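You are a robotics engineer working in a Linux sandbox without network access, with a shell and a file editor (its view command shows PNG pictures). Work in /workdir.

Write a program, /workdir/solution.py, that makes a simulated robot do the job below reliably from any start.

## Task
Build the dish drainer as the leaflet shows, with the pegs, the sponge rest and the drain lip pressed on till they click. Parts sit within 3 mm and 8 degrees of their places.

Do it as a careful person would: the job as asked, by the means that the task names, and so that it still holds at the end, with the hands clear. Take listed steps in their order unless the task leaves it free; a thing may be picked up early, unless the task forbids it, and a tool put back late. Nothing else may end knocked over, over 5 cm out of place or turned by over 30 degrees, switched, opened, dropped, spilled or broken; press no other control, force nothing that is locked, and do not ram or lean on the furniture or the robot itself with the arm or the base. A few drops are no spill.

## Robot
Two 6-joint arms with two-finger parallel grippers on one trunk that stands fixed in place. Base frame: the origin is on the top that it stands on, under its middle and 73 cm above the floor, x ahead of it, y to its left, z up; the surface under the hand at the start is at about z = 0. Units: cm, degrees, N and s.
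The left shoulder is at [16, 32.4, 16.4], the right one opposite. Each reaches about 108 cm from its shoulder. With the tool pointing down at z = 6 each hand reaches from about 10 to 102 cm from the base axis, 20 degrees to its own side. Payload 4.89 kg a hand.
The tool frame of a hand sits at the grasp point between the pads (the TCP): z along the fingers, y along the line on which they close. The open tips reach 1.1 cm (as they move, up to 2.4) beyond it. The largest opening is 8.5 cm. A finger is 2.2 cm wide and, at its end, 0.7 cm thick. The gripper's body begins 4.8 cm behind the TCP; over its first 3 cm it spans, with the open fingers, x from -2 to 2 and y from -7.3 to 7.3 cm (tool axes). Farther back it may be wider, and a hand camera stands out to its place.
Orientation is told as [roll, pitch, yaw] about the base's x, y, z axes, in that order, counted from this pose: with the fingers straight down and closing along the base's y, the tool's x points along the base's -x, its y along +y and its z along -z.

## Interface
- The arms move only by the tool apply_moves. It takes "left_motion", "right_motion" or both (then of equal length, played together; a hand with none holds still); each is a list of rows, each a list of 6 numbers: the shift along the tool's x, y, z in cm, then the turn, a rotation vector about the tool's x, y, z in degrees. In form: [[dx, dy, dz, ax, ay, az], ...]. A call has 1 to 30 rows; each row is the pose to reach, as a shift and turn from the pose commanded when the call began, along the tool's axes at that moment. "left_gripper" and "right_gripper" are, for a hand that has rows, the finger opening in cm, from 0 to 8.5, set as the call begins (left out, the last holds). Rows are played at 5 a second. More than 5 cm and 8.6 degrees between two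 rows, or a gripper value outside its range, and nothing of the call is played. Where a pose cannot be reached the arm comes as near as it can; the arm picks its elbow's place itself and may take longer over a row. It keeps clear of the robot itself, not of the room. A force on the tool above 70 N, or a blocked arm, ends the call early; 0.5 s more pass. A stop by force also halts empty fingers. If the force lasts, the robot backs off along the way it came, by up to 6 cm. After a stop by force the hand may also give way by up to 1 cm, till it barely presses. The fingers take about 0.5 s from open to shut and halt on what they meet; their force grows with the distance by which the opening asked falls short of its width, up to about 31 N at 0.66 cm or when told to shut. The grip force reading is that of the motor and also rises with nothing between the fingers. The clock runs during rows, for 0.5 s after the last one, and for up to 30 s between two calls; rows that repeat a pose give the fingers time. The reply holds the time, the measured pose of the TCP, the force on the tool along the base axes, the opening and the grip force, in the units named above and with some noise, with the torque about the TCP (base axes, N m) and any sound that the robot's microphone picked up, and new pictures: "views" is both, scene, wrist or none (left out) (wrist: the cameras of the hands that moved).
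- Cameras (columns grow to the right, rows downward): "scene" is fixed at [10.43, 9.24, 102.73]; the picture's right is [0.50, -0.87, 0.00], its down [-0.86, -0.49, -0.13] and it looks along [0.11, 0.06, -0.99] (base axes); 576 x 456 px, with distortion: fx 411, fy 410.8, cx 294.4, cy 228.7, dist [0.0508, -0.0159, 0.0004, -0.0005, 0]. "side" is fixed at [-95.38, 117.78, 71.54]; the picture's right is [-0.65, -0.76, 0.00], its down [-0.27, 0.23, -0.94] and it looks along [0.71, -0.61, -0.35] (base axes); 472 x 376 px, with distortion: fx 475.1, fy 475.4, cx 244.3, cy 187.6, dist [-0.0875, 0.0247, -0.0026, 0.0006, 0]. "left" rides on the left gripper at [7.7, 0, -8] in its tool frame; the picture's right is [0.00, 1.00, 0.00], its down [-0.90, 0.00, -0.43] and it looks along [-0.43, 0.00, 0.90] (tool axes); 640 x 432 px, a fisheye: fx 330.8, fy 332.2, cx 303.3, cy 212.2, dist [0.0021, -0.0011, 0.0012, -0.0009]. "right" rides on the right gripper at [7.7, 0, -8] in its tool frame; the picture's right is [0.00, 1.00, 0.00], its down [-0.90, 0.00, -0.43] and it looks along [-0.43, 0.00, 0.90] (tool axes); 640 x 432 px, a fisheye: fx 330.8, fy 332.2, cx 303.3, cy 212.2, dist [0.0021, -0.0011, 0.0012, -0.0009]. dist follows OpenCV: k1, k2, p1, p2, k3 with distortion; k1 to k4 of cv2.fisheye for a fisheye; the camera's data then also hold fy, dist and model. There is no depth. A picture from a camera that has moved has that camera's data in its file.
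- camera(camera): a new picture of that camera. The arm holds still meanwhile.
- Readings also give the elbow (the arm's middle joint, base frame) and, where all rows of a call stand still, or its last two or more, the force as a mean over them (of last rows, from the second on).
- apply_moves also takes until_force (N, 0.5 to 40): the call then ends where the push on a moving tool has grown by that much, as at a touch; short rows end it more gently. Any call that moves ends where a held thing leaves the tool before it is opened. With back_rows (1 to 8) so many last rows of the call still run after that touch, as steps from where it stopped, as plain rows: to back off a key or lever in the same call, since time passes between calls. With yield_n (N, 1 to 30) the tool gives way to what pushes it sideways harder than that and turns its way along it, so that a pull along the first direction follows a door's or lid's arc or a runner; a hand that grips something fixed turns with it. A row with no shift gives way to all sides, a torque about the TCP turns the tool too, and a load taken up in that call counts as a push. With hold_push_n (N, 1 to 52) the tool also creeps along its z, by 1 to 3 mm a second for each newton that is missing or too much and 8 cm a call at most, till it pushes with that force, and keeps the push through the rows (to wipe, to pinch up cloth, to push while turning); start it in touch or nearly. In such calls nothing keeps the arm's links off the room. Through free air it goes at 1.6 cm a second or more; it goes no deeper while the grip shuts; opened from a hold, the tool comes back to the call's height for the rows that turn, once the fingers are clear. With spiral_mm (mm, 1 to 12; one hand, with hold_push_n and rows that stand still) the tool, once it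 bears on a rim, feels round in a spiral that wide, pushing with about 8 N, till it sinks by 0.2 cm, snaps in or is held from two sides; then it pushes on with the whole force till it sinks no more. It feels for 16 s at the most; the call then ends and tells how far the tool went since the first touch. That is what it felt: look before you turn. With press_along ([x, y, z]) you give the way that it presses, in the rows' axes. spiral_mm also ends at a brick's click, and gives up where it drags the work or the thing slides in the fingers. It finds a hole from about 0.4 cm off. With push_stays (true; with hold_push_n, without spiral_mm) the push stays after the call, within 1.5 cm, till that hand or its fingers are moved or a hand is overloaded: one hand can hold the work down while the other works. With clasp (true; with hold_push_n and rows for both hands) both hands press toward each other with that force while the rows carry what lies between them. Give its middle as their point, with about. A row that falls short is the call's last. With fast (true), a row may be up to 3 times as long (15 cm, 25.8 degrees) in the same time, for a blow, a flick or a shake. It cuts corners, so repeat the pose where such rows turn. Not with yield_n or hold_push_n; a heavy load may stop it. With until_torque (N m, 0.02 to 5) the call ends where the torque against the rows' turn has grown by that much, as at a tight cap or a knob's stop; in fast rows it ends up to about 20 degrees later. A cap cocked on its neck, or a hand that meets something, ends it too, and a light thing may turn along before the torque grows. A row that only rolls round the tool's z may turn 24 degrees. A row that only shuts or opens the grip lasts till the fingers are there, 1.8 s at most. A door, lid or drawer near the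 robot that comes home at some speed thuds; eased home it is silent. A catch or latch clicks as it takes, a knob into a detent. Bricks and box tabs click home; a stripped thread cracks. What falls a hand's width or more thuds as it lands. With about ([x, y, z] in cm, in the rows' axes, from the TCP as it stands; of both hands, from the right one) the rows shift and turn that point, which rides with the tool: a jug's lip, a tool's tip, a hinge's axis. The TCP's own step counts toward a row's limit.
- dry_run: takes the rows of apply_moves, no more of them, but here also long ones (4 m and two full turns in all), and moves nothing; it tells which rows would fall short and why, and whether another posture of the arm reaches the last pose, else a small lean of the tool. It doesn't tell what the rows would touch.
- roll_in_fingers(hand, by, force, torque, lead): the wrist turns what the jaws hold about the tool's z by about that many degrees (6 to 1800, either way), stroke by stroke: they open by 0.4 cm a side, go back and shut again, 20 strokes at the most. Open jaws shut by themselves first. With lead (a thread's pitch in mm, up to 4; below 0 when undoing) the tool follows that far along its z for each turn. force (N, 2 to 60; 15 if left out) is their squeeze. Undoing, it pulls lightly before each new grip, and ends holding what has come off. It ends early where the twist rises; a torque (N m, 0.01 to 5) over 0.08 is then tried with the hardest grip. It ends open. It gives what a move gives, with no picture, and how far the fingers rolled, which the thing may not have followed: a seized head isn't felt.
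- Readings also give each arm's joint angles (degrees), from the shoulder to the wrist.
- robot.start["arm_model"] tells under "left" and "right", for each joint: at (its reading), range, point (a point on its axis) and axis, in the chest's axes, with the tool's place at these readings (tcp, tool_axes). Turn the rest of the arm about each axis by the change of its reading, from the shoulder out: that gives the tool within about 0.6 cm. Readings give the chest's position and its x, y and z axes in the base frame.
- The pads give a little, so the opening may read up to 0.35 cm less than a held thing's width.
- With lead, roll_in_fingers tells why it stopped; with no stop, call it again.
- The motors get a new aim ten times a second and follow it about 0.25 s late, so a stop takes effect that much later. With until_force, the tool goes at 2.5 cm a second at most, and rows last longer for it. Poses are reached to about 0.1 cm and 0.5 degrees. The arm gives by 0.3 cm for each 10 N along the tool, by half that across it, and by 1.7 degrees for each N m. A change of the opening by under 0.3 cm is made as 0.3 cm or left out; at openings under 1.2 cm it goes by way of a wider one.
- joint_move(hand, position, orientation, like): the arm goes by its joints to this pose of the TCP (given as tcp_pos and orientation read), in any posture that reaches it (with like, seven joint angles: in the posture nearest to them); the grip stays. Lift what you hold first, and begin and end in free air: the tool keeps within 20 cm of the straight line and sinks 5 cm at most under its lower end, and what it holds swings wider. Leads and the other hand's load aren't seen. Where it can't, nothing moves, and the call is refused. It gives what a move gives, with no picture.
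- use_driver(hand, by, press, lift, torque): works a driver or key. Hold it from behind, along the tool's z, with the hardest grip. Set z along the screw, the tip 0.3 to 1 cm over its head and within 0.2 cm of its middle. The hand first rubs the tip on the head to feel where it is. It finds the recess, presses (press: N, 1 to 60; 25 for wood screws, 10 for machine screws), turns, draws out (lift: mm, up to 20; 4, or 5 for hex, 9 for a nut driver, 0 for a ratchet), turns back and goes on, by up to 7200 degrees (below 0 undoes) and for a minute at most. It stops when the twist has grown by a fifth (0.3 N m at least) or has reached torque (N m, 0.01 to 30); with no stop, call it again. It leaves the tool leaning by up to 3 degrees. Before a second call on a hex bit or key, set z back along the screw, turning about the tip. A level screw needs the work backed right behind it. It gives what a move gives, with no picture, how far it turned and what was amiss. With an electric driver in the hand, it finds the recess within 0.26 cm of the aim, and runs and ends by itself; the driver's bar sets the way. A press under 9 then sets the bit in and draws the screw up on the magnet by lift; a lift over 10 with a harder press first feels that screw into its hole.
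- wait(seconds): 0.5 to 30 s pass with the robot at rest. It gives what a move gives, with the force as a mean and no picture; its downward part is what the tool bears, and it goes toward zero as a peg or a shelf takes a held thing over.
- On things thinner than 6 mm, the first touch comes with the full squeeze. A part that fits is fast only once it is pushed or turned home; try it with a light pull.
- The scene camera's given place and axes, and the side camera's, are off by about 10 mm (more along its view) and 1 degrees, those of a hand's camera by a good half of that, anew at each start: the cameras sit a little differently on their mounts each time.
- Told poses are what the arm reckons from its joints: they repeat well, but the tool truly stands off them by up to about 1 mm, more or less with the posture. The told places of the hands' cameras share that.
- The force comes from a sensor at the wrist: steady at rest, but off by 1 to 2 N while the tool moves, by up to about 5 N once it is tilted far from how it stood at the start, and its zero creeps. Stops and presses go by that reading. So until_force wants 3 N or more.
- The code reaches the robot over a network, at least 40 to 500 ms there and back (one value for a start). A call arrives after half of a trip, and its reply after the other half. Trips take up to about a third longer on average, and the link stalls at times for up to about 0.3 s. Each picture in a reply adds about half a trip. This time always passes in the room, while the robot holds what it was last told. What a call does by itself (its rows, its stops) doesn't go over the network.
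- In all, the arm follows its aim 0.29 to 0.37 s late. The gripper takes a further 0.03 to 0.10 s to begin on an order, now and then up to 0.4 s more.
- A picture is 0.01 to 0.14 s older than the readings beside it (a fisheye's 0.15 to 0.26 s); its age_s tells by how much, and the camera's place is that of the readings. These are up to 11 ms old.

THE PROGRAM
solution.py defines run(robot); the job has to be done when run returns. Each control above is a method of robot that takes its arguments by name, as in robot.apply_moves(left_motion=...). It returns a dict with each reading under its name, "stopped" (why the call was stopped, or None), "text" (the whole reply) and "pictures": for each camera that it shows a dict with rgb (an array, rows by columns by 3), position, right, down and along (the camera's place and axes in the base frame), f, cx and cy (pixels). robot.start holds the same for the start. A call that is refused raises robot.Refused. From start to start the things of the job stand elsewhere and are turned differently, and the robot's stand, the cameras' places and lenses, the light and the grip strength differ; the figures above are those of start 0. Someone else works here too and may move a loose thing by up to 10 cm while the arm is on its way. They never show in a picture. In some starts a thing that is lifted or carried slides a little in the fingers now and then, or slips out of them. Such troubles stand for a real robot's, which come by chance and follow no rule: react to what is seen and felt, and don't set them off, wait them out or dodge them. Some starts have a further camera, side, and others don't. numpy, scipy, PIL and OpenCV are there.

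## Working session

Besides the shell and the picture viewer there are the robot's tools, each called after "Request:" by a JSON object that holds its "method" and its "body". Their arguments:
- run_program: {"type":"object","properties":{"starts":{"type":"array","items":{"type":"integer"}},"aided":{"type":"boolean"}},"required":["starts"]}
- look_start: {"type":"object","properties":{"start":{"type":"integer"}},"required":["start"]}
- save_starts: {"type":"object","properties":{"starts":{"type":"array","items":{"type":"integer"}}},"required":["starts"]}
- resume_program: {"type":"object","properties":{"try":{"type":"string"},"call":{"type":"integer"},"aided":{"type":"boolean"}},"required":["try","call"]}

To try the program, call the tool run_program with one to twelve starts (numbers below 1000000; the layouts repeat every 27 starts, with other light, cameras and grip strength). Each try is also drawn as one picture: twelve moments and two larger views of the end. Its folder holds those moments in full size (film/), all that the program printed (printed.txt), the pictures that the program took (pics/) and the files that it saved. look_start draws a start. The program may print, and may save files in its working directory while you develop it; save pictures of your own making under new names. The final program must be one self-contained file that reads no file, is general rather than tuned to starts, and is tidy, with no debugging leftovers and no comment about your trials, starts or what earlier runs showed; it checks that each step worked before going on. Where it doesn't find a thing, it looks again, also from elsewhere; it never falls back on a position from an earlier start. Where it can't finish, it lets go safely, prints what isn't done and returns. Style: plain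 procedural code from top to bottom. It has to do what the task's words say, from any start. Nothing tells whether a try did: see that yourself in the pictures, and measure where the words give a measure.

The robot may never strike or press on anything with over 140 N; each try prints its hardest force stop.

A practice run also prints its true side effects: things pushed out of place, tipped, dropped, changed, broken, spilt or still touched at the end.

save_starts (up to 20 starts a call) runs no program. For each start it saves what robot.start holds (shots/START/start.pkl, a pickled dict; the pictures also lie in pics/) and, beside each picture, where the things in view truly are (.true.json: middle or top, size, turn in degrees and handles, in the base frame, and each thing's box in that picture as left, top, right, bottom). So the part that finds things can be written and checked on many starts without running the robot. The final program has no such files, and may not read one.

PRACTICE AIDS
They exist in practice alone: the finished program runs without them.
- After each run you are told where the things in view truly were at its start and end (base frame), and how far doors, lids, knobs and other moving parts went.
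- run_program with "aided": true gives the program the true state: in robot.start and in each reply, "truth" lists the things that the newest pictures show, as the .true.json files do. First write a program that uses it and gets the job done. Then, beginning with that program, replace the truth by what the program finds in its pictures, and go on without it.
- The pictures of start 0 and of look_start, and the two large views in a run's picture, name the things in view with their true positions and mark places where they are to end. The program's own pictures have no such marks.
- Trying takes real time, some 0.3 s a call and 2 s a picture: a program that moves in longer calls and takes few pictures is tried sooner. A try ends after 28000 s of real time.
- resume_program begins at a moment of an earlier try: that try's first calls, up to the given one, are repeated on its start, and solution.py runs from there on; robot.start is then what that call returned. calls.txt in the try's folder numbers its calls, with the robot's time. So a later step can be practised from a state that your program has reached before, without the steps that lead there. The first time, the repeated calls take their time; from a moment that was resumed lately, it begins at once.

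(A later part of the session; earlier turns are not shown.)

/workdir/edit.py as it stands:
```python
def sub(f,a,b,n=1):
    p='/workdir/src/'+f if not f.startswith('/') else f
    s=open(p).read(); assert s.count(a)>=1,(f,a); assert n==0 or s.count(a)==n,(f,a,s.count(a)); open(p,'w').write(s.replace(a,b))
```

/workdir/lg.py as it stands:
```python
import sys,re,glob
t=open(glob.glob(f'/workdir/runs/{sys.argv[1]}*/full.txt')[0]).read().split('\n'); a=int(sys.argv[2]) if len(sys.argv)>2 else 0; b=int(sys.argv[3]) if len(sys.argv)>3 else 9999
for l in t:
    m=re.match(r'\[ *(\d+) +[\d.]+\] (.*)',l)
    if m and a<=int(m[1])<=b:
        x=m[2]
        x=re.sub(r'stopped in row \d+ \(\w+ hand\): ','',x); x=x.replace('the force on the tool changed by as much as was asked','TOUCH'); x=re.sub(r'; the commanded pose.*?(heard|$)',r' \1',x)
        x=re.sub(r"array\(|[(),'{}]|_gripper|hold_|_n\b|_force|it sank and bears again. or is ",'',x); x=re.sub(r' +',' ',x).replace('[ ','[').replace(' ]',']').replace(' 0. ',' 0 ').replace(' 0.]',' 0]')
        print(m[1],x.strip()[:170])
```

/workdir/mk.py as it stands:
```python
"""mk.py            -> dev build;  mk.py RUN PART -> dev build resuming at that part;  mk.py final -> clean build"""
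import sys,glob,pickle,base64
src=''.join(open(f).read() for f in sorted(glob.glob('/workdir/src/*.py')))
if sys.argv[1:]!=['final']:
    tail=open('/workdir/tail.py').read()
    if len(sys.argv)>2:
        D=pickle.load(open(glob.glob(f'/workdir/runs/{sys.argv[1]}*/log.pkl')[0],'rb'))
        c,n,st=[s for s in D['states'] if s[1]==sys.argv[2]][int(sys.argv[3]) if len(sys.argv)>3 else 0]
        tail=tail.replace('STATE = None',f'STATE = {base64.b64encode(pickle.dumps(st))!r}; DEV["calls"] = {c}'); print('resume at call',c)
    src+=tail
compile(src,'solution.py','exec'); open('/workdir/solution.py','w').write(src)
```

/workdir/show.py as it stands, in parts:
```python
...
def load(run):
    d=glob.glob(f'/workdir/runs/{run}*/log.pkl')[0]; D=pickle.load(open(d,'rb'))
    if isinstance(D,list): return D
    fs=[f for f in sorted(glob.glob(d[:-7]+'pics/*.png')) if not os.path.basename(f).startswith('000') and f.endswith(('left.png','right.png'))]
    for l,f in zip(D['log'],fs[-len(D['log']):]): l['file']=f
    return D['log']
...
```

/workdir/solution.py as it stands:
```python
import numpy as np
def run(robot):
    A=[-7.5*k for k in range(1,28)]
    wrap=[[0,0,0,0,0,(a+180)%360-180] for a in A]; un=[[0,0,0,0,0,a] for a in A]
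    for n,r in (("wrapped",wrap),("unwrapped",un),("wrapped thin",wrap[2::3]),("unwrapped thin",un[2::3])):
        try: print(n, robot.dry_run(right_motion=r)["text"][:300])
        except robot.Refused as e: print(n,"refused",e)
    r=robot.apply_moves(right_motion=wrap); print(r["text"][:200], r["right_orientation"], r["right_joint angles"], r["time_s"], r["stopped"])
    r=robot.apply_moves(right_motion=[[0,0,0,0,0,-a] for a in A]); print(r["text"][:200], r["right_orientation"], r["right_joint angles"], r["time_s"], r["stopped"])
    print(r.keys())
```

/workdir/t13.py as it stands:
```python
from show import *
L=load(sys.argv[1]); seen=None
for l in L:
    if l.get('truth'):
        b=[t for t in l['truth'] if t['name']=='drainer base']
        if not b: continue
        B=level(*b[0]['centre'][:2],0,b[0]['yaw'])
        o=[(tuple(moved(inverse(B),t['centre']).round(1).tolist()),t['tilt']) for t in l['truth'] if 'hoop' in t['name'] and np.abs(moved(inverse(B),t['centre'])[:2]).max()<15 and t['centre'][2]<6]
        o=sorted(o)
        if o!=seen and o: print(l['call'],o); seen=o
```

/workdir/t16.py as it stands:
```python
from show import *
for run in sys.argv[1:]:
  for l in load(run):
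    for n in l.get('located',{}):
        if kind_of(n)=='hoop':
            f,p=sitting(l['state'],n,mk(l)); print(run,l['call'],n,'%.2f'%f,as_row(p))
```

```bash
cd /workdir && python - <<'E'
from edit import sub
sub('/workdir/show.py',"if not os.path.basename(f).startswith('000') and f.endswith","if not os.path.exists(f.rsplit('_',1)[0]+'_scene.png') and f.endswith")
E
python t16.py 017_start0 017_start2 017_start14; python show.py 017_start0 "[173,193,195,234]" 2 full
```

```text
017_start0 173 hoop 1 0.65 [ 0.014  0.003  0.    -0.009  0.061  0.286]
017_start0 175 hoop 1 0.67 [ 0.006  0.     0.    -0.004  0.128  0.318]
017_start0 193 hoop 2 0.57 [ 0.005 -0.001  0.     0.002  3.345  0.081]
017_start0 195 hoop 2 0.49 [ 0.011 -0.    -0.     0.001  3.498 -0.034]
017_start0 212 hoop 3 0.66 [-0.039 -0.     0.001 -0.002  0.063  0.198]
017_start0 214 hoop 3 0.59 [-0.03  -0.     0.     0.003 -0.112  0.229]
017_start0 232 hoop 4 0.59 [-0.045 -0.001  0.002  0.002  0.383  0.255]
017_start0 234 hoop 4 0.61 [-0.03   0.     0.     0.004  0.307  0.319]
017_start2 144 hoop 1 0.63 [-0.017 -0.     0.001 -0.003  0.46   0.386]
017_start2 146 hoop 1 0.58 [ 0.053 -0.001 -0.001  0.007  0.174 -0.17 ]
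017_start2 163 hoop 2 0.74 [-0.042  0.     0.001 -0.001  0.458  0.344]
017_start2 165 hoop 2 0.63 [-0.031 -0.     0.    -0.001  0.938  0.208]
017_start2 182 hoop 3 0.61 [-0.022 -0.001  0.002 -0.004  0.282  0.497]
017_start2 184 hoop 3 0.56 [ 0.032  0.    -0.001 -0.005  0.241 -0.351]
017_start2 201 hoop 4 0.69 [ 0.009 -0.003  0.001  0.003  0.165  0.316]
017_start2 203 hoop 4 0.59 [ 0.046 -0.001 -0.001  0.001  0.347 -0.162]
017_start14 137 hoop 1 0.52 [ 0.045 -0.003 -0.     0.009 -0.074  0.089]
017_start14 139 hoop 1 0.72 [ 0.031 -0.    -0.001 -0.     0.527 -0.164]
```

View /workdir/v/a.png

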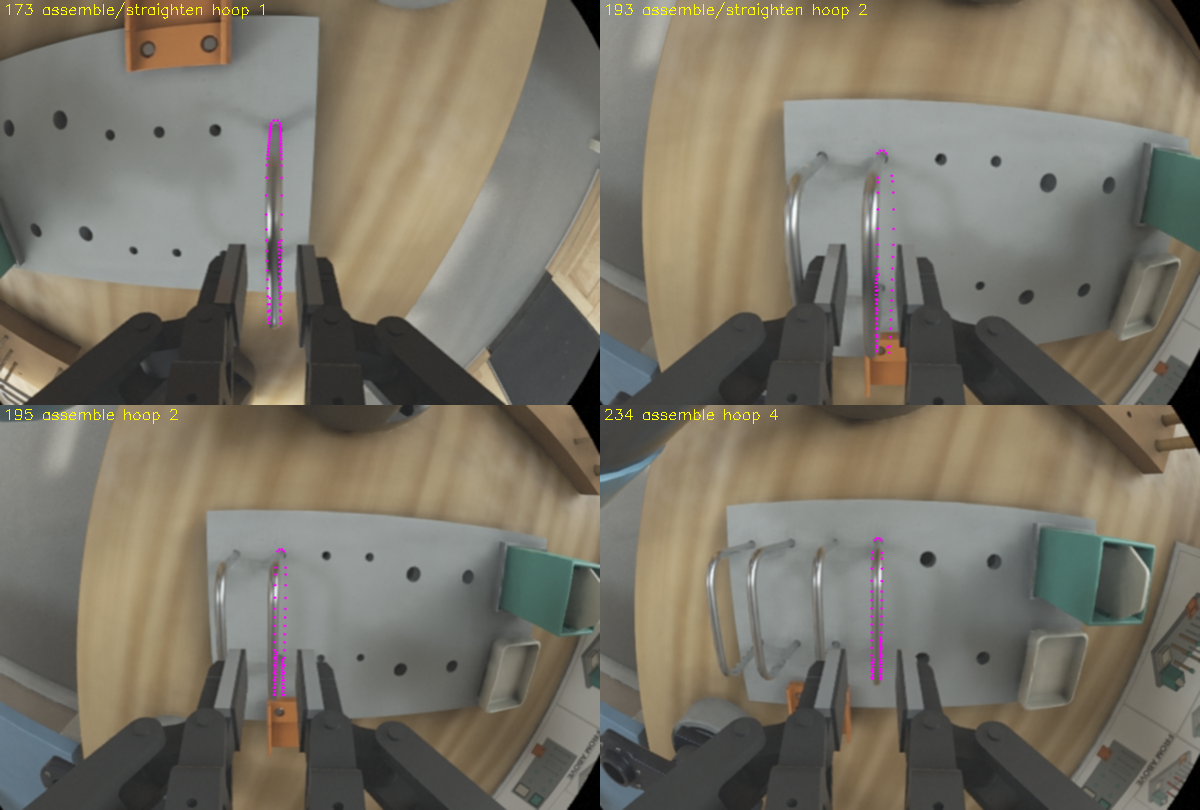

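```bash
cd /workdir
python mk.py
```

```text
(no output)
```

Request:
{"method": "run_program", "body": {"starts": [14,1,3,13,15,16,17,18], "aided": true}}

```text
start 14: the program ran to its end; ended at 706 s after 302 calls; force stops 0; side effects: none; picture: runs/019_start14/film.png
truly, at the start (base frame, cm): drainer base middle [18.3, -3.7, 1.5], turned 82.0 degrees; plate hoop middle [15.2, 30.4, 4.8], turned -73.0 degrees; plate hoop middle [16.3, 27.0, 4.8], turned -73.0 degrees; plate hoop middle [17.4, 23.6, 4.8], turned -73.0 degrees; plate hoop middle [18.5, 20.1, 4.8], turned -73.0 degrees; cutlery holder middle [28.9, -26.5, 4.3], turned 141.0 degrees; cutlery divider middle [42.2, -37.6, 5.4], turned -125.0 degrees; bottle peg middle [23.8, 33.1, 6.3], turned 107.0 degrees; bottle peg middle [24.9, 29.7, 6.3], turned 107.0 degrees; bottle peg middle [26.0, 26.3, 6.3], turned 107.0 degrees; bottle peg middle [27.0, 22.8, 6.3], turned 107.0 degrees; sponge rest middle [36.7, -6.5, 1.4], turned 86.0 degrees; drain lip middle [24.4, -38.3, 0.8], turned 179.0 degrees; drainer leaflet middle [56.9, -5.0, 13.3], turned -90.0 degrees; slotted block middle [42.2, -37.6, 1.2], turned -125.0 degrees
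truly, at the end (base frame, cm): drainer base middle [18.3, -4.0, 1.5], turned 82.0 degrees; plate hoop middle [16.4, -7.3, 5.0], turned -98.0 degrees; plate hoop middle [15.8, -10.7, 5.0], turned -99.0 degrees; plate hoop middle [15.4, -14.0, 5.0], turned -98.0 degrees; plate hoop middle [14.9, -17.4, 5.0], turned -98.0 degrees; cutlery holder middle [15.3, 8.7, 6.3], turned -98.0 degrees; cutlery divider middle [15.2, 8.7, 7.4], turned -98.0 degrees; bottle peg middle [23.2, 1.1, 6.5], turned 52.0 degrees; bottle peg middle [22.4, -4.3, 6.5], turned 52.0 degrees; bottle peg middle [14.7, 2.3, 6.5], turned 83.0 degrees; bottle peg middle [13.9, -3.2, 6.5], turned 82.0 degrees; sponge rest middle [24.5, 7.4, 3.4], turned 82.0 degrees; drain lip middle [26.2, -13.9, 2.8], turned 82.0 degrees
[302  706.1] END mm li1 re2 ho1 di1 ho1 ho1 ho0 ho1 pe1 pe1 pe1 pe2
[302  706.1] END cpu 148

start 1: the program ran to its end; ended at 803 s after 279 calls; force stops 0; side effects: none; picture: runs/019_start1/film.png
truly, at the start (base frame, cm): drainer base middle [31.9, 15.8, 1.5], turned -89.0 degrees; plate hoop middle [32.7, 49.0, 4.8], turned -95.0 degrees; plate hoop middle [32.4, 45.4, 4.8], turned -95.0 degrees; plate hoop middle [32.1, 41.8, 4.8], turned -95.0 degrees; plate hoop middle [31.8, 38.2, 4.8], turned -95.0 degrees; cutlery holder middle [13.5, 11.0, 4.3], turned 23.0 degrees; cutlery divider middle [39.7, -15.8, 5.4], turned -57.0 degrees; bottle peg middle [41.7, 48.2, 6.3], turned 85.0 degrees; bottle peg middle [41.4, 44.6, 6.3], turned 85.0 degrees; bottle peg middle [41.1, 41.0, 6.3], turned 85.0 degrees; bottle peg middle [40.8, 37.4, 6.3], turned 85.0 degrees; sponge rest middle [35.8, -5.1, 1.4], turned -85.0 degrees; drain lip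 middle [15.5, -24.0, 0.8], turned -164.0 degrees; filter housing middle [34.0, 87.5, 6.2], turned 90.0 degrees; drainer leaflet middle [56.2, 10.4, 13.3], turned -91.0 degrees; filter housing middle [34.0, 78.7, 6.2], turned 90.0 degrees
truly, at the end (base frame, cm): drainer base middle [31.9, 15.8, 1.5], turned -89.0 degrees; plate hoop middle [33.3, 19.4, 5.0], turned -89.0 degrees; plate hoop middle [33.3, 22.8, 5.0], turned -89.0 degrees; plate hoop middle [33.3, 26.2, 5.0], turned -89.0 degrees; plate hoop middle [33.3, 29.6, 5.0], turned -89.0 degrees; cutlery holder middle [36.8, 3.6, 6.3], turned 91.0 degrees; cutlery divider middle [36.7, 3.6, 7.4], turned -88.0 degrees; bottle peg middle [36.5, 10.0, 6.5], turned 0.0 degrees; bottle peg middle [36.4, 15.5, 6.5], turned 30.0 degrees; bottle peg middle [28.0, 9.9, 6.5], turned 0.0 degrees; bottle peg middle [28.0, 15.4, 6.5], turned 30.0 degrees; sponge rest middle [27.5, 3.5, 3.4], turned -89.0 degrees; drain lip middle [15.5, -24.0, 0.8], turned -164.0 degrees
[ 51  256.8] TROUBLE lip in assemble there is no way to take the lip
[ 54  287.7] TROUBLE lip in assemble there is no way to take the lip
[ 57  312.6] TROUBLE lip in assemble there is no way to take the lip
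[279  802.4] END mm li489 re1 ho1 di2 ho1 ho1 ho0 ho0 pe1 pe1 pe1 pe0
[279  802.4] END cpu 223

start 3: the program ran to its end; ended at 688 s after 293 calls; force stops 0; side effects: none; picture: runs/019_start3/film.png
truly, at the start (base frame, cm): drainer base middle [32.3, -17.6, 1.5], turned -84.0 degrees; plate hoop middle [19.3, 20.5, 4.8], turned -114.0 degrees; plate hoop middle [17.8, 17.2, 4.8], turned -114.0 degrees; plate hoop middle [16.4, 13.9, 4.8], turned -114.0 degrees; plate hoop middle [14.9, 10.6, 4.8], turned -114.0 degrees; cutlery holder middle [8.1, -15.9, 4.3], turned -175.0 degrees; cutlery divider middle [35.2, -46.9, 5.4], turned -80.0 degrees; bottle peg middle [27.5, 16.8, 6.3], turned 66.0 degrees; bottle peg middle [26.1, 13.5, 6.3], turned 66.0 degrees; bottle peg middle [24.6, 10.2, 6.3], turned 66.0 degrees; bottle peg middle [23.2, 6.9, 6.3], turned 66.0 degrees; sponge rest middle [49.3, -44.5, 1.4], turned 7.0 degrees; drain lip middle [24.2, -55.3, 0.8], turned -89.0 degrees; drainer leaflet middle [60.1, -5.4, 13.3], turned -91.0 degrees; slotted block middle [35.2, -46.9, 1.2], turned -80.0 degrees
truly, at the end (base frame, cm): drainer base middle [32.1, -17.7, 1.5], turned -85.0 degrees; plate hoop middle [32.4, -3.8, 5.0], turned -85.0 degrees; plate hoop middle [32.6, -7.2, 5.0], turned -85.0 degrees; plate hoop middle [33.0, -10.6, 5.0], turned -85.0 degrees; plate hoop middle [33.4, -14.0, 5.0], turned -85.0 degrees; cutlery holder middle [38.0, -29.4, 6.3], turned 95.0 degrees; cutlery divider middle [38.0, -29.4, 7.4], turned -85.0 degrees; bottle peg middle [36.7, -17.5, 6.5], turned 35.0 degrees; bottle peg middle [37.2, -23.0, 6.5], turned 24.0 degrees; bottle peg middle [28.2, -18.3, 6.5], turned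 39.0 degrees; bottle peg middle [28.7, -23.8, 6.5], turned 5.0 degrees; sponge rest middle [28.8, -30.2, 3.4], turned 96.0 degrees; drain lip middle [22.1, -9.9, 2.8], turned -85.0 degrees
[ 92  291.1] TROUBLE holder in follow the holder slipped out of the fingers
[129  362.5]   TRUE-prior (tool axes) [ 0.06 -0.08  0.48] tilt 1 prior tilt 0.2 SLID
[167  437.3]   TRUE-prior (tool axes) [ 0.01  0.07 -0.39] tilt 0 prior tilt 0.2 SLID
[293  688.0] END mm li2 re2 ho1 di1 ho0 ho1 ho0 ho1 pe1 pe1 pe1 pe1
[293  688.0] END cpu 142

start 13: the program ran to its end; ended at 750 s after 284 calls; force stops 0; side effects: none; picture: runs/019_start13/film.png
truly, at the start (base frame, cm): drainer base middle [22.5, 18.4, 1.5], turned -172.0 degrees; plate hoop middle [23.1, 50.5, 4.8], turned -77.0 degrees; plate hoop middle [23.9, 47.0, 4.8], turned -77.0 degrees; plate hoop middle [24.7, 43.5, 4.8], turned -77.0 degrees; plate hoop middle [25.5, 40.0, 4.8], turned -77.0 degrees; cutlery holder middle [44.2, -12.5, 4.3], turned -16.0 degrees; cutlery divider middle [34.9, -19.6, 5.4], turned -95.0 degrees; bottle peg middle [31.8, 52.6, 6.3], turned 103.0 degrees; bottle peg middle [32.6, 49.0, 6.3], turned 103.0 degrees; bottle peg middle [33.5, 45.5, 6.3], turned 103.0 degrees; bottle peg middle [34.3, 42.0, 6.3], turned 103.0 degrees; sponge rest middle [18.2, -3.6, 1.4], turned -21.0 degrees; drain lip middle [30.2, -6.1, 0.8], turned -89.0 degrees; drainer leaflet middle [52.7, 18.0, 13.3], turned -92.0 degrees; filter housing middle [34.0, 69.9, 6.2], turned 90.0 degrees; packing block middle [26.8, 45.8, 1.6], turned -77.0 degrees
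truly, at the end (base frame, cm): drainer base middle [22.5, 18.4, 1.5], turned -172.0 degrees; plate hoop middle [36.3, 18.9, 5.0], turned -172.0 degrees; plate hoop middle [33.0, 18.4, 5.0], turned -172.0 degrees; plate hoop middle [29.6, 17.9, 5.0], turned -172.0 degrees; plate hoop middle [26.3, 17.4, 5.0], turned -172.0 degrees; cutlery holder middle [11.2, 11.8, 6.3], turned 8.0 degrees; cutlery divider middle [11.2, 11.9, 7.4], turned 8.0 degrees; bottle peg middle [22.9, 13.9, 6.5], turned 8.0 degrees; bottle peg middle [17.5, 13.0, 6.5], turned 8.0 degrees; bottle peg middle [21.6, 22.3, 6.5], turned 38.0 degrees; bottle peg middle [16.3, 21.4, 6.5], turned 38.0 degrees; sponge rest middle [9.8, 21.0, 3.4], turned 9.0 degrees; drain lip middle [29.8, 28.8, 2.8], turned -172.0 degrees
[284  749.6] END mm li2 re2 ho2 di1 ho1 ho0 ho0 ho0 pe1 pe1 pe2 pe2
[284  749.6] END cpu 154

start 15: the program ran to its end; ended at 664 s after 286 calls; force stops 0; side effects: none; picture: runs/019_start15/film.png
truly, at the start (base frame, cm): drainer base middle [19.6, -0.4, 1.5], turned -98.0 degrees; plate hoop middle [36.0, 36.9, 4.8], turned -91.0 degrees; plate hoop middle [35.9, 33.3, 4.8], turned -91.0 degrees; plate hoop middle [35.9, 29.7, 4.8], turned -91.0 degrees; plate hoop middle [35.9, 26.1, 4.8], turned -91.0 degrees; cutlery holder middle [23.2, -25.6, 4.3], turned 24.0 degrees; cutlery divider middle [39.9, -28.9, 5.4], turned -76.0 degrees; bottle peg middle [45.0, 36.8, 6.3], turned 89.0 degrees; bottle peg middle [44.9, 33.2, 6.3], turned 89.0 degrees; bottle peg middle [44.9, 29.6, 6.3], turned 89.0 degrees; bottle peg middle [44.9, 26.0, 6.3], turned 89.0 degrees; sponge rest middle [37.0, -18.7, 1.4], turned 140.0 degrees; drain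 lip middle [26.1, -35.2, 0.8], turned 35.0 degrees; drainer leaflet middle [54.1, -2.1, 13.3], turned -94.0 degrees; slotted block middle [39.9, -28.9, 1.2], turned -76.0 degrees; packing block middle [38.5, 31.5, 1.6], turned -91.0 degrees
truly, at the end (base frame, cm): drainer base middle [19.6, -0.4, 1.5], turned -98.0 degrees; plate hoop middle [21.5, 3.0, 5.0], turned -98.0 degrees; plate hoop middle [22.1, 6.3, 5.0], turned -98.0 degrees; plate hoop middle [22.5, 9.7, 5.0], turned -98.0 degrees; plate hoop middle [23.0, 13.0, 5.0], turned -98.0 degrees; cutlery holder middle [22.7, -13.1, 6.3], turned 82.0 degrees; cutlery divider middle [22.8, -13.0, 7.4], turned -98.0 degrees; bottle peg middle [24.0, -1.3, 6.5], turned -8.0 degrees; bottle peg middle [15.6, -0.2, 6.5], turned -8.0 degrees; bottle peg middle [23.2, -6.8, 6.5], turned -8.0 degrees; bottle peg middle [14.8, -5.6, 6.5], turned 52.0 degrees; sponge rest middle [13.4, -11.9, 3.4], turned 82.0 degrees; drain lip middle [11.6, 9.5, 2.8], turned -98.0 degrees
[286  663.7] END mm li2 re1 ho1 di2 ho1 ho0 ho0 ho1 pe0 pe1 pe1 pe0
[286  663.7] END cpu 139

start 16: the program ran to its end; ended at 746 s after 322 calls; force stops 0; side effects: none; picture: runs/019_start16/film.png
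truly, at the start (base frame, cm): drainer base middle [29.2, 10.9, 1.5], turned -94.0 degrees; plate hoop middle [26.6, 43.7, 4.8], turned -86.0 degrees; plate hoop middle [26.9, 40.1, 4.8], turned -86.0 degrees; plate hoop middle [27.1, 36.6, 4.8], turned -86.0 degrees; plate hoop middle [27.4, 33.0, 4.8], turned -86.0 degrees; cutlery holder middle [36.6, -14.1, 4.3], turned -152.0 degrees; cutlery divider middle [33.1, -25.6, 5.4], turned -115.0 degrees; bottle peg middle [35.6, 44.4, 6.3], turned 94.0 degrees; bottle peg middle [35.9, 40.8, 6.3], turned 94.0 degrees; bottle peg middle [36.1, 37.2, 6.3], turned 94.0 degrees; bottle peg middle [36.4, 33.6, 6.3], turned 94.0 degrees; sponge rest middle [21.3, -12.4, 1.4], turned 120.0 degrees; drain lip middle [11.1, -27.6, 0.8], turned -13.0 degrees; drainer leaflet middle [56.3, 11.7, 13.3], turned -91.0 degrees; slotted block middle [33.1, -25.6, 1.2], turned -115.0 degrees; packing block middle [29.6, 38.5, 1.6], turned -86.0 degrees
truly, at the end (base frame, cm): drainer base middle [29.1, 10.8, 1.5], turned -95.0 degrees; plate hoop middle [31.0, 14.3, 5.0], turned -95.0 degrees; plate hoop middle [31.1, 17.7, 5.0], turned 85.0 degrees; plate hoop middle [31.5, 21.0, 5.0], turned 85.0 degrees; plate hoop middle [31.8, 24.4, 5.0], turned -95.0 degrees; cutlery holder middle [33.0, -1.8, 6.3], turned -95.0 degrees; cutlery divider middle [33.0, -1.8, 7.4], turned -95.0 degrees; bottle peg middle [33.2, 4.6, 6.5], turned -4.0 degrees; bottle peg middle [33.6, 10.1, 6.5], turned 25.0 degrees; bottle peg middle [24.7, 5.3, 6.5], turned -5.0 degrees; bottle peg middle [25.2, 10.8, 6.5], turned -8.0 degrees; sponge rest middle [23.6, -1.0, 3.4], turned 86.0 degrees; drain lip middle [11.1, -27.6, 0.8], turned -13.0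 degrees
[ 63  204.6] TROUBLE lip in assemble there is no way to take the lip
[ 78  230.2] TROUBLE lip in assemble there is no way to take the lip
[ 93  251.2] TROUBLE lip in assemble there is no way to take the lip
[322  746.3] END mm li489 re1 ho2 di2 ho0 ho0 ho1 ho1 pe0 pe1 pe1 pe1
[322  746.3] END cpu 187

start 17: the program ran to its end; ended at 755 s after 299 calls; force stops 0; side effects: none; picture: runs/019_start17/film.png
truly, at the start (base frame, cm): drainer base middle [24.1, 4.7, 1.5], turned -6.0 degrees; plate hoop middle [23.8, 36.1, 4.8], turned -88.0 degrees; plate hoop middle [24.0, 32.5, 4.8], turned -88.0 degrees; plate hoop middle [24.1, 28.9, 4.8], turned -88.0 degrees; plate hoop middle [24.3, 25.3, 4.8], turned -88.0 degrees; cutlery holder middle [19.1, -15.6, 4.3], turned -32.0 degrees; cutlery divider middle [46.1, -22.7, 5.4], turned -87.0 degrees; bottle peg middle [32.8, 36.5, 6.3], turned 92.0 degrees; bottle peg middle [33.0, 32.9, 6.3], turned 92.0 degrees; bottle peg middle [33.1, 29.3, 6.3], turned 92.0 degrees; bottle peg middle [33.3, 25.7, 6.3], turned 92.0 degrees; sponge rest middle [34.7, -14.9, 1.4], turned 139.0 degrees; drain lip middle [45.3, -41.6, 0.8], turned -108.0 degrees; drainer leaflet middle [54.1, 5.6, 13.3], turned -94.0 degrees; slotted block middle [46.1, -22.7, 1.2], turned -87.0 degrees; packing block middle [26.6, 30.8, 1.6], turned -88.0 degrees
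truly, at the end (base frame, cm): drainer base middle [24.1, 4.7, 1.5], turned -6.0 degrees; plate hoop middle [20.7, 6.6, 5.0], turned 174.0 degrees; plate hoop middle [17.6, 6.9, 5.1], turned 174.0 degrees; plate hoop middle [13.8, 7.5, 2.3], turned -145.0 degrees; plate hoop middle [10.5, 7.7, 5.0], turned 174.0 degrees; cutlery holder middle [36.7, 8.3, 6.3], turned -6.0 degrees; cutlery divider middle [36.8, 8.3, 7.4], turned -6.0 degrees; bottle peg middle [29.5, 0.1, 6.5], turned -7.0 degrees; bottle peg middle [24.1, 0.7, 6.5], turned -6.0 degrees; bottle peg middle [30.4, 8.6, 6.5], turned 86.0 degrees; bottle peg middle [24.9, 9.1, 6.5], turned 114.0 degrees; sponge rest middle [35.8, -1.0, 3.4], turned 174.0 degrees; drain lip middle [14.5, -3.5, 2.8], turned -6.0 degrees
[ 77  247.8] TROUBLE holder in inspect_holder the holder's ribs cannot be seen
[187  509.6]   TRUE-prior (tool axes) [-0.01 -0.3  -0.42] tilt 4 prior tilt 0.5 SLID
[212  573.3]   TRUE-prior (tool axes) [ 0.05  0.02 -0.48] tilt 2 prior tilt 0.2 SLID
[299  754.5] END mm li0 re1 ho1 di1 ho1 ho27/90 ho3/4 ho0 pe1 pe1 pe1 pe1
[299  754.5] END cpu 132

start 18: the program ran to its end; ended at 699 s after 296 calls; force stops 0; side effects: none; picture: runs/019_start18/film.png
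truly, at the start (base frame, cm): drainer base middle [18.1, 19.1, 1.5], turned -175.0 degrees; plate hoop middle [29.4, 49.5, 4.8], turned -112.0 degrees; plate hoop middle [28.1, 46.1, 4.8], turned -112.0 degrees; plate hoop middle [26.7, 42.8, 4.8], turned -112.0 degrees; plate hoop middle [25.4, 39.5, 4.8], turned -112.0 degrees; cutlery holder middle [22.5, 2.5, 4.3], turned 89.0 degrees; cutlery divider middle [36.5, -20.3, 5.4], turned -89.0 degrees; bottle peg middle [37.8, 46.2, 6.3], turned 68.0 degrees; bottle peg middle [36.4, 42.8, 6.3], turned 68.0 degrees; bottle peg middle [35.1, 39.5, 6.3], turned 68.0 degrees; bottle peg middle [33.8, 36.1, 6.3], turned 68.0 degrees; sponge rest middle [42.2, 2.1, 1.4], turned 117.0 degrees; drain lip middle [30.7, 0.2, 0.8], turned 150.0 degrees; filter housing middle [34.0, 69.9, 6.2], turned 90.0 degrees; drainer leaflet middle [61.0, 17.5, 13.3], turned -90.0 degrees; filter housing middle [34.0, 78.7, 6.2], turned 90.0 degrees
truly, at the end (base frame, cm): drainer base middle [18.1, 19.0, 1.5], turned -175.0 degrees; plate hoop middle [32.0, 18.7, 5.0], turned -175.0 degrees; plate hoop middle [28.6, 18.4, 5.0], turned -175.0 degrees; plate hoop middle [25.2, 18.1, 5.0], turned -175.0 degrees; plate hoop middle [21.8, 17.9, 5.0], turned -175.0 degrees; cutlery holder middle [6.4, 13.2, 6.3], turned 5.0 degrees; cutlery divider middle [6.4, 13.2, 7.4], turned -175.0 degrees; bottle peg middle [18.2, 14.5, 6.5], turned -25.0 degrees; bottle peg middle [12.7, 14.0, 6.5], turned -25.0 degrees; bottle peg middle [17.5, 23.0, 6.5], turned 34.0 degrees; bottle peg middle [12.0, 22.5, 6.5], turned 35.0 degrees; sponge rest middle [5.6, 22.5, 3.4], turned -175.0 degrees; drain lip middle [26.0, 29.0, 2.8], turned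 -175.0 degrees
[296  698.8] END mm li1 re2 ho1 di1 ho0 ho0 ho0 ho1 pe0 pe1 pe0 pe0
[296  698.8] END cpu 140
```

```bash
cd /workdir; python lg.py 019_start17 60 90 | cut -c1-170; echo ...;  python lg.py 019_start17 176 228 | cut -c1-170; python t13.py 019_start17
```

```text
60 r until: 6 p [34.61 -14.8 2.97] F [-0.22 0.89 -0.06] gap 7.25 |
61 locate rest True [34.66 -14.85 0 138.72 0] moved [-0.01 -0.02 0.03] sup 0.60 124
62 r right: 0.0 p [34.63 -14.81 3.06] F [-0.88 0.35 2.6] gap 5.62 |
65 held [-0.12 -0.02 0.02 -0.65 0.27 -0.02] tip [-0.11 0.01 0.02] sup 0.69 124
65 TRUE-prior tool axes [0.01 -0.01 -0.05] tilt 1 prior tilt 0.3
65 locate base True [24.06 4.74 0 -6.17 0] moved [-0.02 0.01 -0.05] sup 0.87 131
68 r until: 4 p [35.75 -1.06 5.18] F [-0.5 1.4 -0.3] gap 5.62 | TOUCH
69 locate base True [24.09 4.75 0 -6.19 0] moved [0.03 0.01 -0.02] sup 0.86 111
70 r push: 28 p [35.74 -0.99 5.01] F [-6.75 -1.42 23.38] gap 5.62 | heard snap
73 sitting rest 0.83 [0.06 -0.07 -0.04 0.44 0.46 0.11]
73 ===== holder cpu 109
77 locate holder False [18.94 -15.63 0 58.15 0] moved [-0. 0 -0.] sup 0.00 139
77 locate holder False [18.94 -15.63 0 58.15 0] moved [-0. 0 -0.] sup 0.00 139
77 TROUBLE holder in inspect_holder the holders ribs cannot be seen
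80 find holder 0.67 [16.49 -25.04 0 56.66 0]
80 ===== holder cpu 110
84 locate holder True [16.49 -25.08 0 56.45 0] moved [-0.03 -0.03 -0.21] sup 0.64 137
84 ribs -2
84 ribs 60
84 locate holder True [16.51 -25.09 0 56.65 0] moved [0. -0.02 0.2] sup 0.79 138
84 ribs -2
84 ribs 156
85 pick holder right lean 0 w 5.6 cost 4.1
88 locate holder True [16.49 -25.09 0 146.38 0] moved [0.02 0.02 -0.27] sup 0.69 177
90 r until: 6 p [16.44 -25.11 8.3] F [-0.32 1.37 -0.41] gap 7.14 |
...
176 l until: 4 p [13.82 7.14 12.06] F [0.3 -0.4 1.0] gap 0.59 | TOUCH
177 l push: 10 p [13.79 7.15 12.04] F [0.75 0.62 7.97] gap 0.59 |
178 l push: 10 spiral_mm: 3 p [13.77 6.93 11.88] F [0.9 0.25 7.33] gap 0.55 |
180 held [-0. 0.02 -0. 0.86 -0. -0.01] tip [-0. -0.13 0] sup 0.43 27
180 TRUE-prior tool axes [-0.04 -0.09 -0.21] tilt 2 prior tilt 0.2
180 locate base True [24.06 4.76 0 -6.25 0] moved [0.03 -0.04 -0.03] sup 0.86 156
183 l until: 4 p [13.87 7.05 11.89] F [0.8 -0.3 1.2] gap 0.55 | TOUCH
184 l push: 10 p [13.9 7.05 11.89] F [0.94 1.31 7.65] gap 0.55 |
185 l push: 10 spiral_mm: 3 p [14.13 7.1 11.69] F [1.04 0.38 7.54] gap 0.55 |
187 held [0. -0. -0. 0.64 0 -0.06] tip [-0. -0.11 -0.] sup 0.28 23
187 TRUE-prior tool axes [-0.01 -0.3 -0.42] tilt 4 prior tilt 0.5 SLID
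187 locate base True [24.04 4.79 0 -6.24 0] moved [-0.02 0.03 0.01] sup 0.89 152
190 l until: 4 p [13.83 6.93 11.69] F [0.8 -0.6 0.8] gap 0.55 | TOUCH
191 l push: 10 p [13.83 6.91 11.68] F [1.18 2.25 7.77] gap 0.55 |
192 l push: 10 spiral_mm: 3 p [13.9 7.11 11.34] F [1.39 0.18 7.53] gap 0.55 |
193 locate base True [24.07 4.77 0 -6.16 0] moved [0.03 -0.02 0.08] sup 0.87 143
194 l push: 10 p [13.85 7.06 11.33] F [2.87 0.56 9.05] gap 0.55 |
196 sitting hoop 3 0.35 [-0.01 0 0. -0. -5.24 -0.01]
198 l left: 0.0 p [13.86 7.15 10.32] F [0.44 0.22 0.79] gap 0.55 |
200 sitting hoop 3 0.33 [-0.02 -0. -0. 0 -1.44 0.08]
202 sitting hoop 3 0.02 [0. -0. -0. 0 -2.24 0]
202 ===== hoop 4 cpu 122
203 pick hoop 4 left lean 0 w 0.6 cost 0.8
205 locate pack True [32.94 31.08 0 -87.68 0] moved [0. 0.06 0.07] sup 0.67 225
207 l until: 6 p [24.09 25.28 10.56] F [1.04 0.1 0.92] gap 2.07 |
208 locate pack True [32.92 31.06 0 -87.71 0] moved [0.01 -0.02 -0.03] sup 0.72 180
209 l left: 0.0 p [24.09 25.28 10.58] F [0.52 0.01 1.23] gap 0.59 |
212 held [0. 0.02 -0. 0.23 0 -0.08] tip [0. -0.02 -0.] sup 0.58 40
212 TRUE-prior tool axes [0.05 0.02 -0.48] tilt 2 prior tilt 0.2 SLID
212 locate base True [24.07 4.78 0 -6.16 0] moved [-0. 0.01 0] sup 0.78 152
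215 l until: 4 p [10.55 7.92 10.27] F [0.95 -0.99 0.97] gap 0.55 | TOUCH
216 locate base True [24.07 4.76 0 -6.16 0] moved [0.01 -0.02 -0.] sup 0.79 130
217 l push: 10 p [10.64 7.89 10.26] F [1.24 1.51 8.59] gap 0.55 |
219 sitting hoop 4 0.54 [-0. -0. 0 0. 0.17 -0.1]
221 sitting hoop 4 0.73 [-0. -0. 0 0. 0.15 -0.01]
221 ===== peg 1 cpu 124
222 pick peg 1 left lean 0 w 1.6 cost 1.3
224 locate pack True [32.91 31.08 0 -87.69 0] moved [-0.01 -0.01 0.02] sup 0.72 249
226 l until: 6 p [32.65 36.45 12.77] F [1.03 0.22 0.49] gap 3.08 |
227 locate pack True [32.95 31.08 0 -87.66 0] moved [-0. 0.04 0.03] sup 0.69 253
228 l left: 0.0 p [32.66 36.45 12.78] F [0.97 0.21 1.0] gap 1.56 |
139 [((-3.7, 1.5, 5.1), 0)]
142 [((-3.6, 1.5, 5.0), 0)]
158 [((-7.0, 1.5, 5.0), 0), ((-3.6, 1.5, 5.0), 0)]
202 [((-10.5, 1.5, 2.3), 90), ((-6.7, 1.5, 5.1), 4), ((-3.6, 1.5, 5.0), 0)]
216 [((-13.7, 1.6, 5.1), 1), ((-10.5, 1.7, 2.3), 90), ((-6.7, 1.5, 5.1), 4), ((-3.6, 1.5, 5.0), 0)]
219 [((-13.8, 1.6, 5.0), 0), ((-10.5, 1.7, 2.3), 90), ((-6.7, 1.5, 5.1), 4), ((-3.6, 1.5, 5.0), 0)]
```

```bash
cd /workdir && python lg.py 019_start3 84 140 | cut -c1-170; echo; python lg.py 019_start3 165 176 | cut -c1-170; grep -h "NOT IN" runs/019_start1/full.txt runs/019_start16/full.txt | cut -c1-210 | head -24
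```

```text
84 pick holder right lean 0 w 5.6 cost 3.1
86 locate holder True [8.05 -15.78 0 5.07 0] moved [-0.02 0.02 -0.29] sup 0.73 177
88 r until: 6 p [8.0 -15.8 8.31] F [0.17 0.11 -0.51] gap 7.12 |
89 locate holder True [8.01 -15.77 0 5.25 0] moved [-0.03 0.01 0.18] sup 0.62 177
90 r right: 0.0 p [8.01 -15.8 8.35] F [0.14 -0.47 1.69] gap 5.59 |
92 r p [21.63 -21.87 16.7] F [-0.3 0.4 -0.1] gap 0.0 | the held thing left the tool
92 TROUBLE holder in follow the holder slipped out of the fingers
97 find holder 0.71 [15.88 -19.2 0 71.35 0]
97 ===== holder cpu 121
101 locate holder True [15.89 -19.17 0 71.54 0] moved [0.03 0 0.2] sup 0.73 138
101 ribs -2
101 ribs 110
101 locate holder True [15.82 -19.21 0 71.5 0] moved [-0.07 0.06 -0.05] sup 0.61 138
101 ribs -6
101 ribs 44
102 pick holder right lean 0 w 5.6 cost 3.1
104 locate holder True [15.86 -19.19 0 161.17 0] moved [-0.03 -0.03 -0.33] sup 0.70 177
106 r until: 6 p [15.92 -19.21 8.31] F [0.29 -0.05 -0.77] gap 7.12 |
107 locate holder True [15.87 -19.13 0 161.54 0] moved [0.01 -0.06 0.37] sup 0.67 177
108 r right: 0.0 p [15.91 -19.21 8.33] F [0.45 -0.05 -0.67] gap 5.59 |
111 held [0.01 0.01 -0.14 -0.19 1.11 -0.05] tip [0.17 0.04 -0.14] sup 0.58 177
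111 TRUE-prior tool axes [0.14 -0.02 0] tilt 0 prior tilt 0.1
111 locate base True [32.14 -17.63 0 -84.76 0] moved [0.03 -0.03 0.07] sup 0.92 159
114 r until: 4 p [37.95 -29.4 10.34] F [1.6 -0.4 0.5] gap 5.59 | TOUCH
115 locate base True [32.13 -17.6 0 -84.76 0] moved [-0.03 -0. -0.01] sup 0.91 144
116 r push: 10 p [37.97 -29.41 10.32] F [1.12 0.29 8.5] gap 5.59 |
119 sitting holder 0.65 [-0.1 0.02 -0.11 0.08 0.8 0.04]
119 ===== divider cpu 123
120 pick divider right lean 0 w 0.4 cost 1.5
122 locate stand True [35.28 -46.86 0 100. 0] moved [0.17 -0.05 -1.49] sup 0.76 123
124 r until: 6 p [35.31 -46.87 11.26] F [0.09 -0.17 -0.46] gap 1.92 |
125 locate stand True [35.26 -46.82 0 100.19 0] moved [0.04 0.01 0.18] sup 0.80 119
126 r right: 0.0 p [35.31 -46.87 11.26] F [-0.12 0.02 -0.19] gap 0.36 |
129 held [0. 0.08 0 1.02 0 -0.09] tip [-0. -0.11 -0.] sup 0.80 83
129 TRUE-prior tool axes [0.06 -0.08 0.48] tilt 1 prior tilt 0.2 SLID
129 locate base True [32.13 -17.62 0 -84.81 0] moved [0.02 -0. -0.05] sup 0.94 178
132 r until: 4 p [38.09 -29.36 13.78] F [0.6 -0.3 1.0] gap 0.36 | TOUCH
133 locate base True [32.15 -17.6 0 -84.8 0] moved [-0.02 0.01 0.02] sup 0.94 164
134 r push: 10 p [38.16 -29.38 13.76] F [-1.37 -0.53 9.32] gap 0.36 |
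137 sitting divider 0.74 [0. 0 0. -0. -0.16 -0.03]
137 ===== hoop 1 cpu 124
139 pick hoop 1 left lean 0 w 0.6 cost 0.8

167 held [0. 0.01 -0. 0.26 -0. -0.05] tip [-0. -0.03 -0.] sup 0.70 68
167 TRUE-prior tool axes [0.01 0.07 -0.39] tilt 0 prior tilt 0.2 SLID
167 locate base True [32.21 -17.74 0 -84.74 0] moved [-0. -0.02 0.03] sup 0.92 163
170 l until: 4 p [32.75 -7.22 10.46] F [1.25 0.36 2.57] gap 0.55 | TOUCH
171 locate base True [32.24 -17.72 0 -84.72 0] moved [-0.01 0.03 0.02] sup 0.84 154
172 l push: 10 p [32.76 -7.28 10.47] F [-0.49 0.09 8.88] gap 0.55 |
174 sitting hoop 2 0.69 [0.02 -0. 0 0. -0.33 -0.18]
176 sitting hoop 2 0.71 [-0.02 -0. -0. 0 0.29 -0.18]
176 ===== hoop 3 cpu 129
[ 52  204.6]   NOT IN REACH left hand would fall short: row 9, 10, 11 (row 9: the arm would meet the other arm; short by 7.3 cm and 0.0 degrees; another posture of the arm reaches the last pose)
[ 53  204.6]   NOT IN REACH left hand would fall short: row 9, 10, 11 (row 9: the arm would meet the other arm; short by 7.3 cm and 0.0 degrees; another posture of the arm reaches the last pose)
[ 54  204.6]   NOT IN REACH left hand would fall short: row 11 (row 11: the arm would meet the robot's body; short by 5.0 cm and 0.0 degrees; another posture of the arm reaches the last pose)
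[ 55  204.6]   NOT IN REACH left hand would fall short: row 11 (row 11: the arm would meet the robot's body; short by 5.0 cm and 0.0 degrees; another posture of the arm reaches the last pose)
[ 56  204.6]   NOT IN REACH left hand would fall short: row 9, 10, 11 (row 9: the arm would meet the other arm; short by 7.3 cm and 0.0 degrees; another posture of the arm reaches the last pose)
[ 57  204.6]   NOT IN REACH left hand would fall short: row 9, 10, 11, 12 (row 9: the arm would meet the other arm; short by 7.3 cm and 0.0 degrees; another posture of the arm reaches the last pose)
[ 58  204.6]   NOT IN REACH left hand would fall short: row 9, 10, 11 (row 9: the arm would meet the other arm; short by 7.3 cm and 0.0 degrees; another posture of the arm reaches the last pose)
[ 59  204.6]   NOT IN REACH left hand would fall short: row 11 (row 11: the arm would meet the robot's body; short by 5.0 cm and 0.0 degrees; another posture of the arm reaches the last pose)
[ 60  204.6]   NOT IN REACH left hand would fall short: row 9, 10, 11 (row 9: the arm would meet the other arm; short by 7.3 cm and 0.0 degrees; another posture of the arm reaches the last pose)
[ 61  204.6]   NOT IN REACH left hand would fall short: row 9, 10, 11 (row 9: the arm would meet the other arm; short by 7.3 cm and 0.0 degrees; another posture of the arm reaches the last pose)
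[ 62  204.6]   NOT IN REACH left hand would fall short: row 9, 10, 11 (row 9: the arm would meet the other arm; short by 7.3 cm and 0.0 degrees; another posture of the arm reaches the last pose)
[ 63  204.6]   NOT IN REACH left hand would fall short: row 11 (row 11: the arm would meet the robot's body; short by 5.0 cm and 0.0 degrees; another posture of the arm reaches the last pose)
[ 67  230.2]   NOT IN REACH left hand would fall short: row 10, 11, 12, 13 (row 10: the arm would meet the other arm; short by 3.6 cm and 0.0 degrees; another posture of the arm reaches the last pose)
[ 68  230.2]   NOT IN REACH left hand would fall short: row 10, 11, 12, 13 (row 10: the arm would meet the other arm; short by 3.6 cm and 0.0 degrees; another posture of the arm reaches the last pose)
[ 69  230.2]   NOT IN REACH left hand would fall short: row 11 (row 11: the arm would meet the robot's body; short by 5.2 cm and 0.0 degrees; another posture of the arm reaches the last pose)
[ 70  230.2]   NOT IN REACH left hand would fall short: row 11 (row 11: the arm would meet the robot's body; short by 5.2 cm and 0.0 degrees; another posture of the arm reaches the last pose)
[ 71  230.2]   NOT IN REACH left hand would fall short: row 10, 11, 12, 13 (row 10: the arm would meet the other arm; short by 3.6 cm and 0.0 degrees; another posture of the arm reaches the last pose)
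[ 72  230.2]   NOT IN REACH left hand would fall short: row 10, 11, 12, 13, 14 (row 10: the arm would meet the other arm; short by 3.6 cm and 0.0 degrees; another posture of the arm reaches the last pose)
[ 73  230.2]   NOT IN REACH left hand would fall short: row 10, 11, 12, 13 (row 10: the arm would meet the other arm; short by 3.6 cm and 0.0 degrees; another posture of the arm reaches the last pose)
[ 74  230.2]   NOT IN REACH left hand would fall short: row 11 (row 11: the arm would meet the robot's body; short by 5.2 cm and 0.0 degrees; another posture of the arm reaches the last pose)
[ 75  230.2]   NOT IN REACH left hand would fall short: row 10, 11, 12, 13 (row 10: the arm would meet the other arm; short by 3.6 cm and 0.0 degrees; another posture of the arm reaches the last pose)
[ 76  230.2]   NOT IN REACH left hand would fall short: row 10, 11, 12, 13 (row 10: the arm would meet the other arm; short by 3.6 cm and 0.0 degrees; another posture of the arm reaches the last pose)
[ 77  230.2]   NOT IN REACH left hand would fall short: row 10, 11, 12, 13 (row 10: the arm would meet the other arm; short by 3.6 cm and 0.0 degrees; another posture of the arm reaches the last pose)
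[ 78  230.2]   NOT IN REACH left hand would fall short: row 11 (row 11: the arm would meet the robot's body; short by 5.2 cm and 0.0 degrees; another posture of the arm reaches the last pose)
```

```bash
cd /workdir && python lg.py 019_start17 160 176 | cut -c1-170; for r in runs/019_*; do echo $r; grep -h "TRUE-prior" $r/full.txt | sed 's/.*axes) //; s/prior tilt.*//' | tr -s ' ' | tr '\n' ';'; echo; done; python show.py 019_start17 "[173,180,187,193,196,202]" 3 "(180,60,460,400)"
```

```text
161 sitting hoop 2 0.68 [-0.02 0 0. -0.01 0.25 -0.07]
163 sitting hoop 2 0.61 [-0.02 0 -0. -0. 0.64 0.11]
163 ===== hoop 3 cpu 119
164 pick hoop 3 left lean 10 w 0.6 cost 1.8
166 locate pack True [32.91 31.05 0 -87.59 0] moved [-0.03 -0.06 0.09] sup 0.70 208
168 l until: 6 p [24.19 28.87 10.51] F [0.59 -0.05 0.0] gap 2.07 |
169 locate pack True [32.88 31.08 0 -87.75 0] moved [-0.03 -0.02 -0.16] sup 0.63 174
170 l left: 0.0 p [24.2 28.87 10.52] F [0.28 0.01 0.55] gap 0.59 |
173 held [0. 0.01 -0. -0.57 0 0.02] tip [0. 0.11 -0.] sup 0.51 27
173 TRUE-prior tool axes [-0.09 0.07 -0.05] tilt 0 prior tilt 0.2
173 locate base True [24.03 4.8 0 -6.22 0] moved [0. 0.01 -0.04] sup 0.86 156
176 l until: 4 p [13.82 7.14 12.06] F [0.3 -0.4 1.0] gap 0.59 | TOUCH
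runs/019_start1
[ 0. -0.03 0.03] tilt 1 ;[ 0.03 -0.04 0.06] tilt 0 ;[-0. -0.08 -0. ] tilt 1 ;[ 0.04 -0.02 0.06] tilt 0 ;[ 0. -0.06 -0.02] tilt 0 ;[-0. -0.08 -0.03] tilt 0 ;[-0.04 0.02 0.05] tilt 0 ;[ 0.04 -0.08 0.01] tilt 0 ;[-0. 0.05 0.03] tilt 0 ;[ 0.02 -0. -0.01] tilt 0 ;[ 0.04 -0. -0.01] tilt 0 ;
runs/019_start13
[ 0.03 -0.03 0.04] tilt 0 ;[ 0.01 -0.04 0.02] tilt 0 ;[ 0.12 -0.02 -0.02] tilt 0 ;[-0.03 -0.09 -0. ] tilt 1 ;[ 0.01 0.05 -0.06] tilt 0 ;[-0.03 0.06 -0.02] tilt 0 ;[0.05 0.08 0.01] tilt 1 ;[-0.02 -0.07 -0.06] tilt 1 ;[-0.01 0.03 -0.02] tilt 0 ;[-0.01 0.04 -0.04] tilt 0 ;[ 0.01 -0.08 -0.03] tilt 0 ;[ 0.04 -0.04 0.05] tilt 0 ;
runs/019_start14
[ 0.02 -0.05 0.03] tilt 0 ;[0.06 0.03 0.02] tilt 0 ;[0.13 0.02 0.02] tilt 0 ;[ 0.04 -0.11 -0.07] tilt 1 ;[0.07 0. 0.01] tilt 1 ;[-0.01 -0.11 -0.06] tilt 1 ;[ 0.06 -0.01 0.04] tilt 0 ;[ 0.06 0.04 -0.07] tilt 0 ;[-0.01 0.04 0.03] tilt 0 ;[-0.02 0.06 0. ] tilt 0 ;[ 0.03 -0.01 -0.05] tilt 0 ;[-0.02 0.01 -0.02] tilt 0 ;
runs/019_start15
[ 0.12 -0.01 -0.03] tilt 0 ;[-0. 0.05 -0.02] tilt 0 ;[-0.04 -0.01 -0.05] tilt 1 ;[-0.06 -0.05 -0.03] tilt 1 ;[-0.02 0.06 0.01] tilt 0 ;[ 0.01 -0.03 -0.01] tilt 0 ;[-0.04 -0. -0.05] tilt 1 ;[ 0.01 -0.02 -0.06] tilt 1 ;[ 0.07 -0. -0.05] tilt 0 ;[ 0.08 0. -0.02] tilt 0 ;[ 0.02 -0.02 0. ] tilt 1 ;[ 0.03 0.08 -0. ] tilt 1 ;
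runs/019_start16
[ 0.06 0.05 -0.01] tilt 0 ;[-0.01 0.01 -0.04] tilt 1 ;[-0.06 -0.02 0.05] tilt 1 ;[-0. -0.07 0.05] tilt 1 ;[ 0.08 -0.02 -0.01] tilt 0 ;[ 0.05 -0.02 -0.24] tilt 0 ;[-0.03 -0.05 -0.03] tilt 1 ;[ 0.02 -0.03 0.08] tilt 0 ;[ 0.08 -0.05 0. ] tilt 1 ;[ 0.06 -0.09 -0.02] tilt 1 ;[ 0.13 -0.02 -0.15] tilt 1 ;
runs/019_start17
[ 0.03 -0.03 -0.08] tilt 0 ;[ 0.01 -0.01 -0.05] tilt 1 ;[ 0.02 -0.01 0.02] tilt 0 ;[0.03 0.01 0.01] tilt 1 ;[ 0.02 -0.14 -0.02] tilt 1 ;[ 0.06 -0.08 -0.05] tilt 0 ;[-0.09 0.07 -0.05] tilt 0 ;[-0.04 -0.09 -0.21] tilt 2 ;[-0.01 -0.3 -0.42] tilt 4 ;[ 0.05 0.02 -0.48] tilt 2 ;[-0.08 -0.02 -0.05] tilt 1 ;[-0.05 0.06 -0.06] tilt 0 ;[-0.04 0.13 -0.08] tilt 0 ;[-0.1 0.09 -0.02] tilt 0 ;
runs/019_start18
[ 0.14 -0. 0.03] tilt 0 ;[ 0.28 0.03 -0.04] tilt 0 ;[ 0.03 0.02 -0.01] tilt 1 ;[ 0.03 -0.01 -0.03] tilt 0 ;[ 0.06 -0.03 -0.03] tilt 0 ;[0.02 0.03 0.04] tilt 1 ;[ 0.02 -0.01 -0.05] tilt 0 ;[-0.04 0.03 -0.05] tilt 1 ;[ 0.03 0.05 -0.07] tilt 0 ;[ 0.07 -0.04 0.02] tilt 0 ;[ 0.09 -0.01 0.04] tilt 0 ;[ 0.01 -0.03 0.01] tilt 0 ;
runs/019_start3
[ 0.06 0.03 -0.02] tilt 0 ;[ 0.12 -0.08 -0. ] tilt 0 ;[ 0.14 -0.02 0. ] tilt 0 ;[ 0.06 -0.08 0.48] tilt 1 ;[ 0.02 0.09 -0.06] tilt 1 ;[ 0.01 0.07 -0.39] tilt 0 ;[0.02 0.08 0.03] tilt 1 ;[-0.04 0.01 0.04] tilt 0 ;[ 0.04 -0.01 0.03] tilt 0 ;[-0.03 -0.04 -0.09] tilt 0 ;[ 0.06 -0.02 0.01] tilt 0 ;[-0.03 0.01 -0.02] tilt 0 ;
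```

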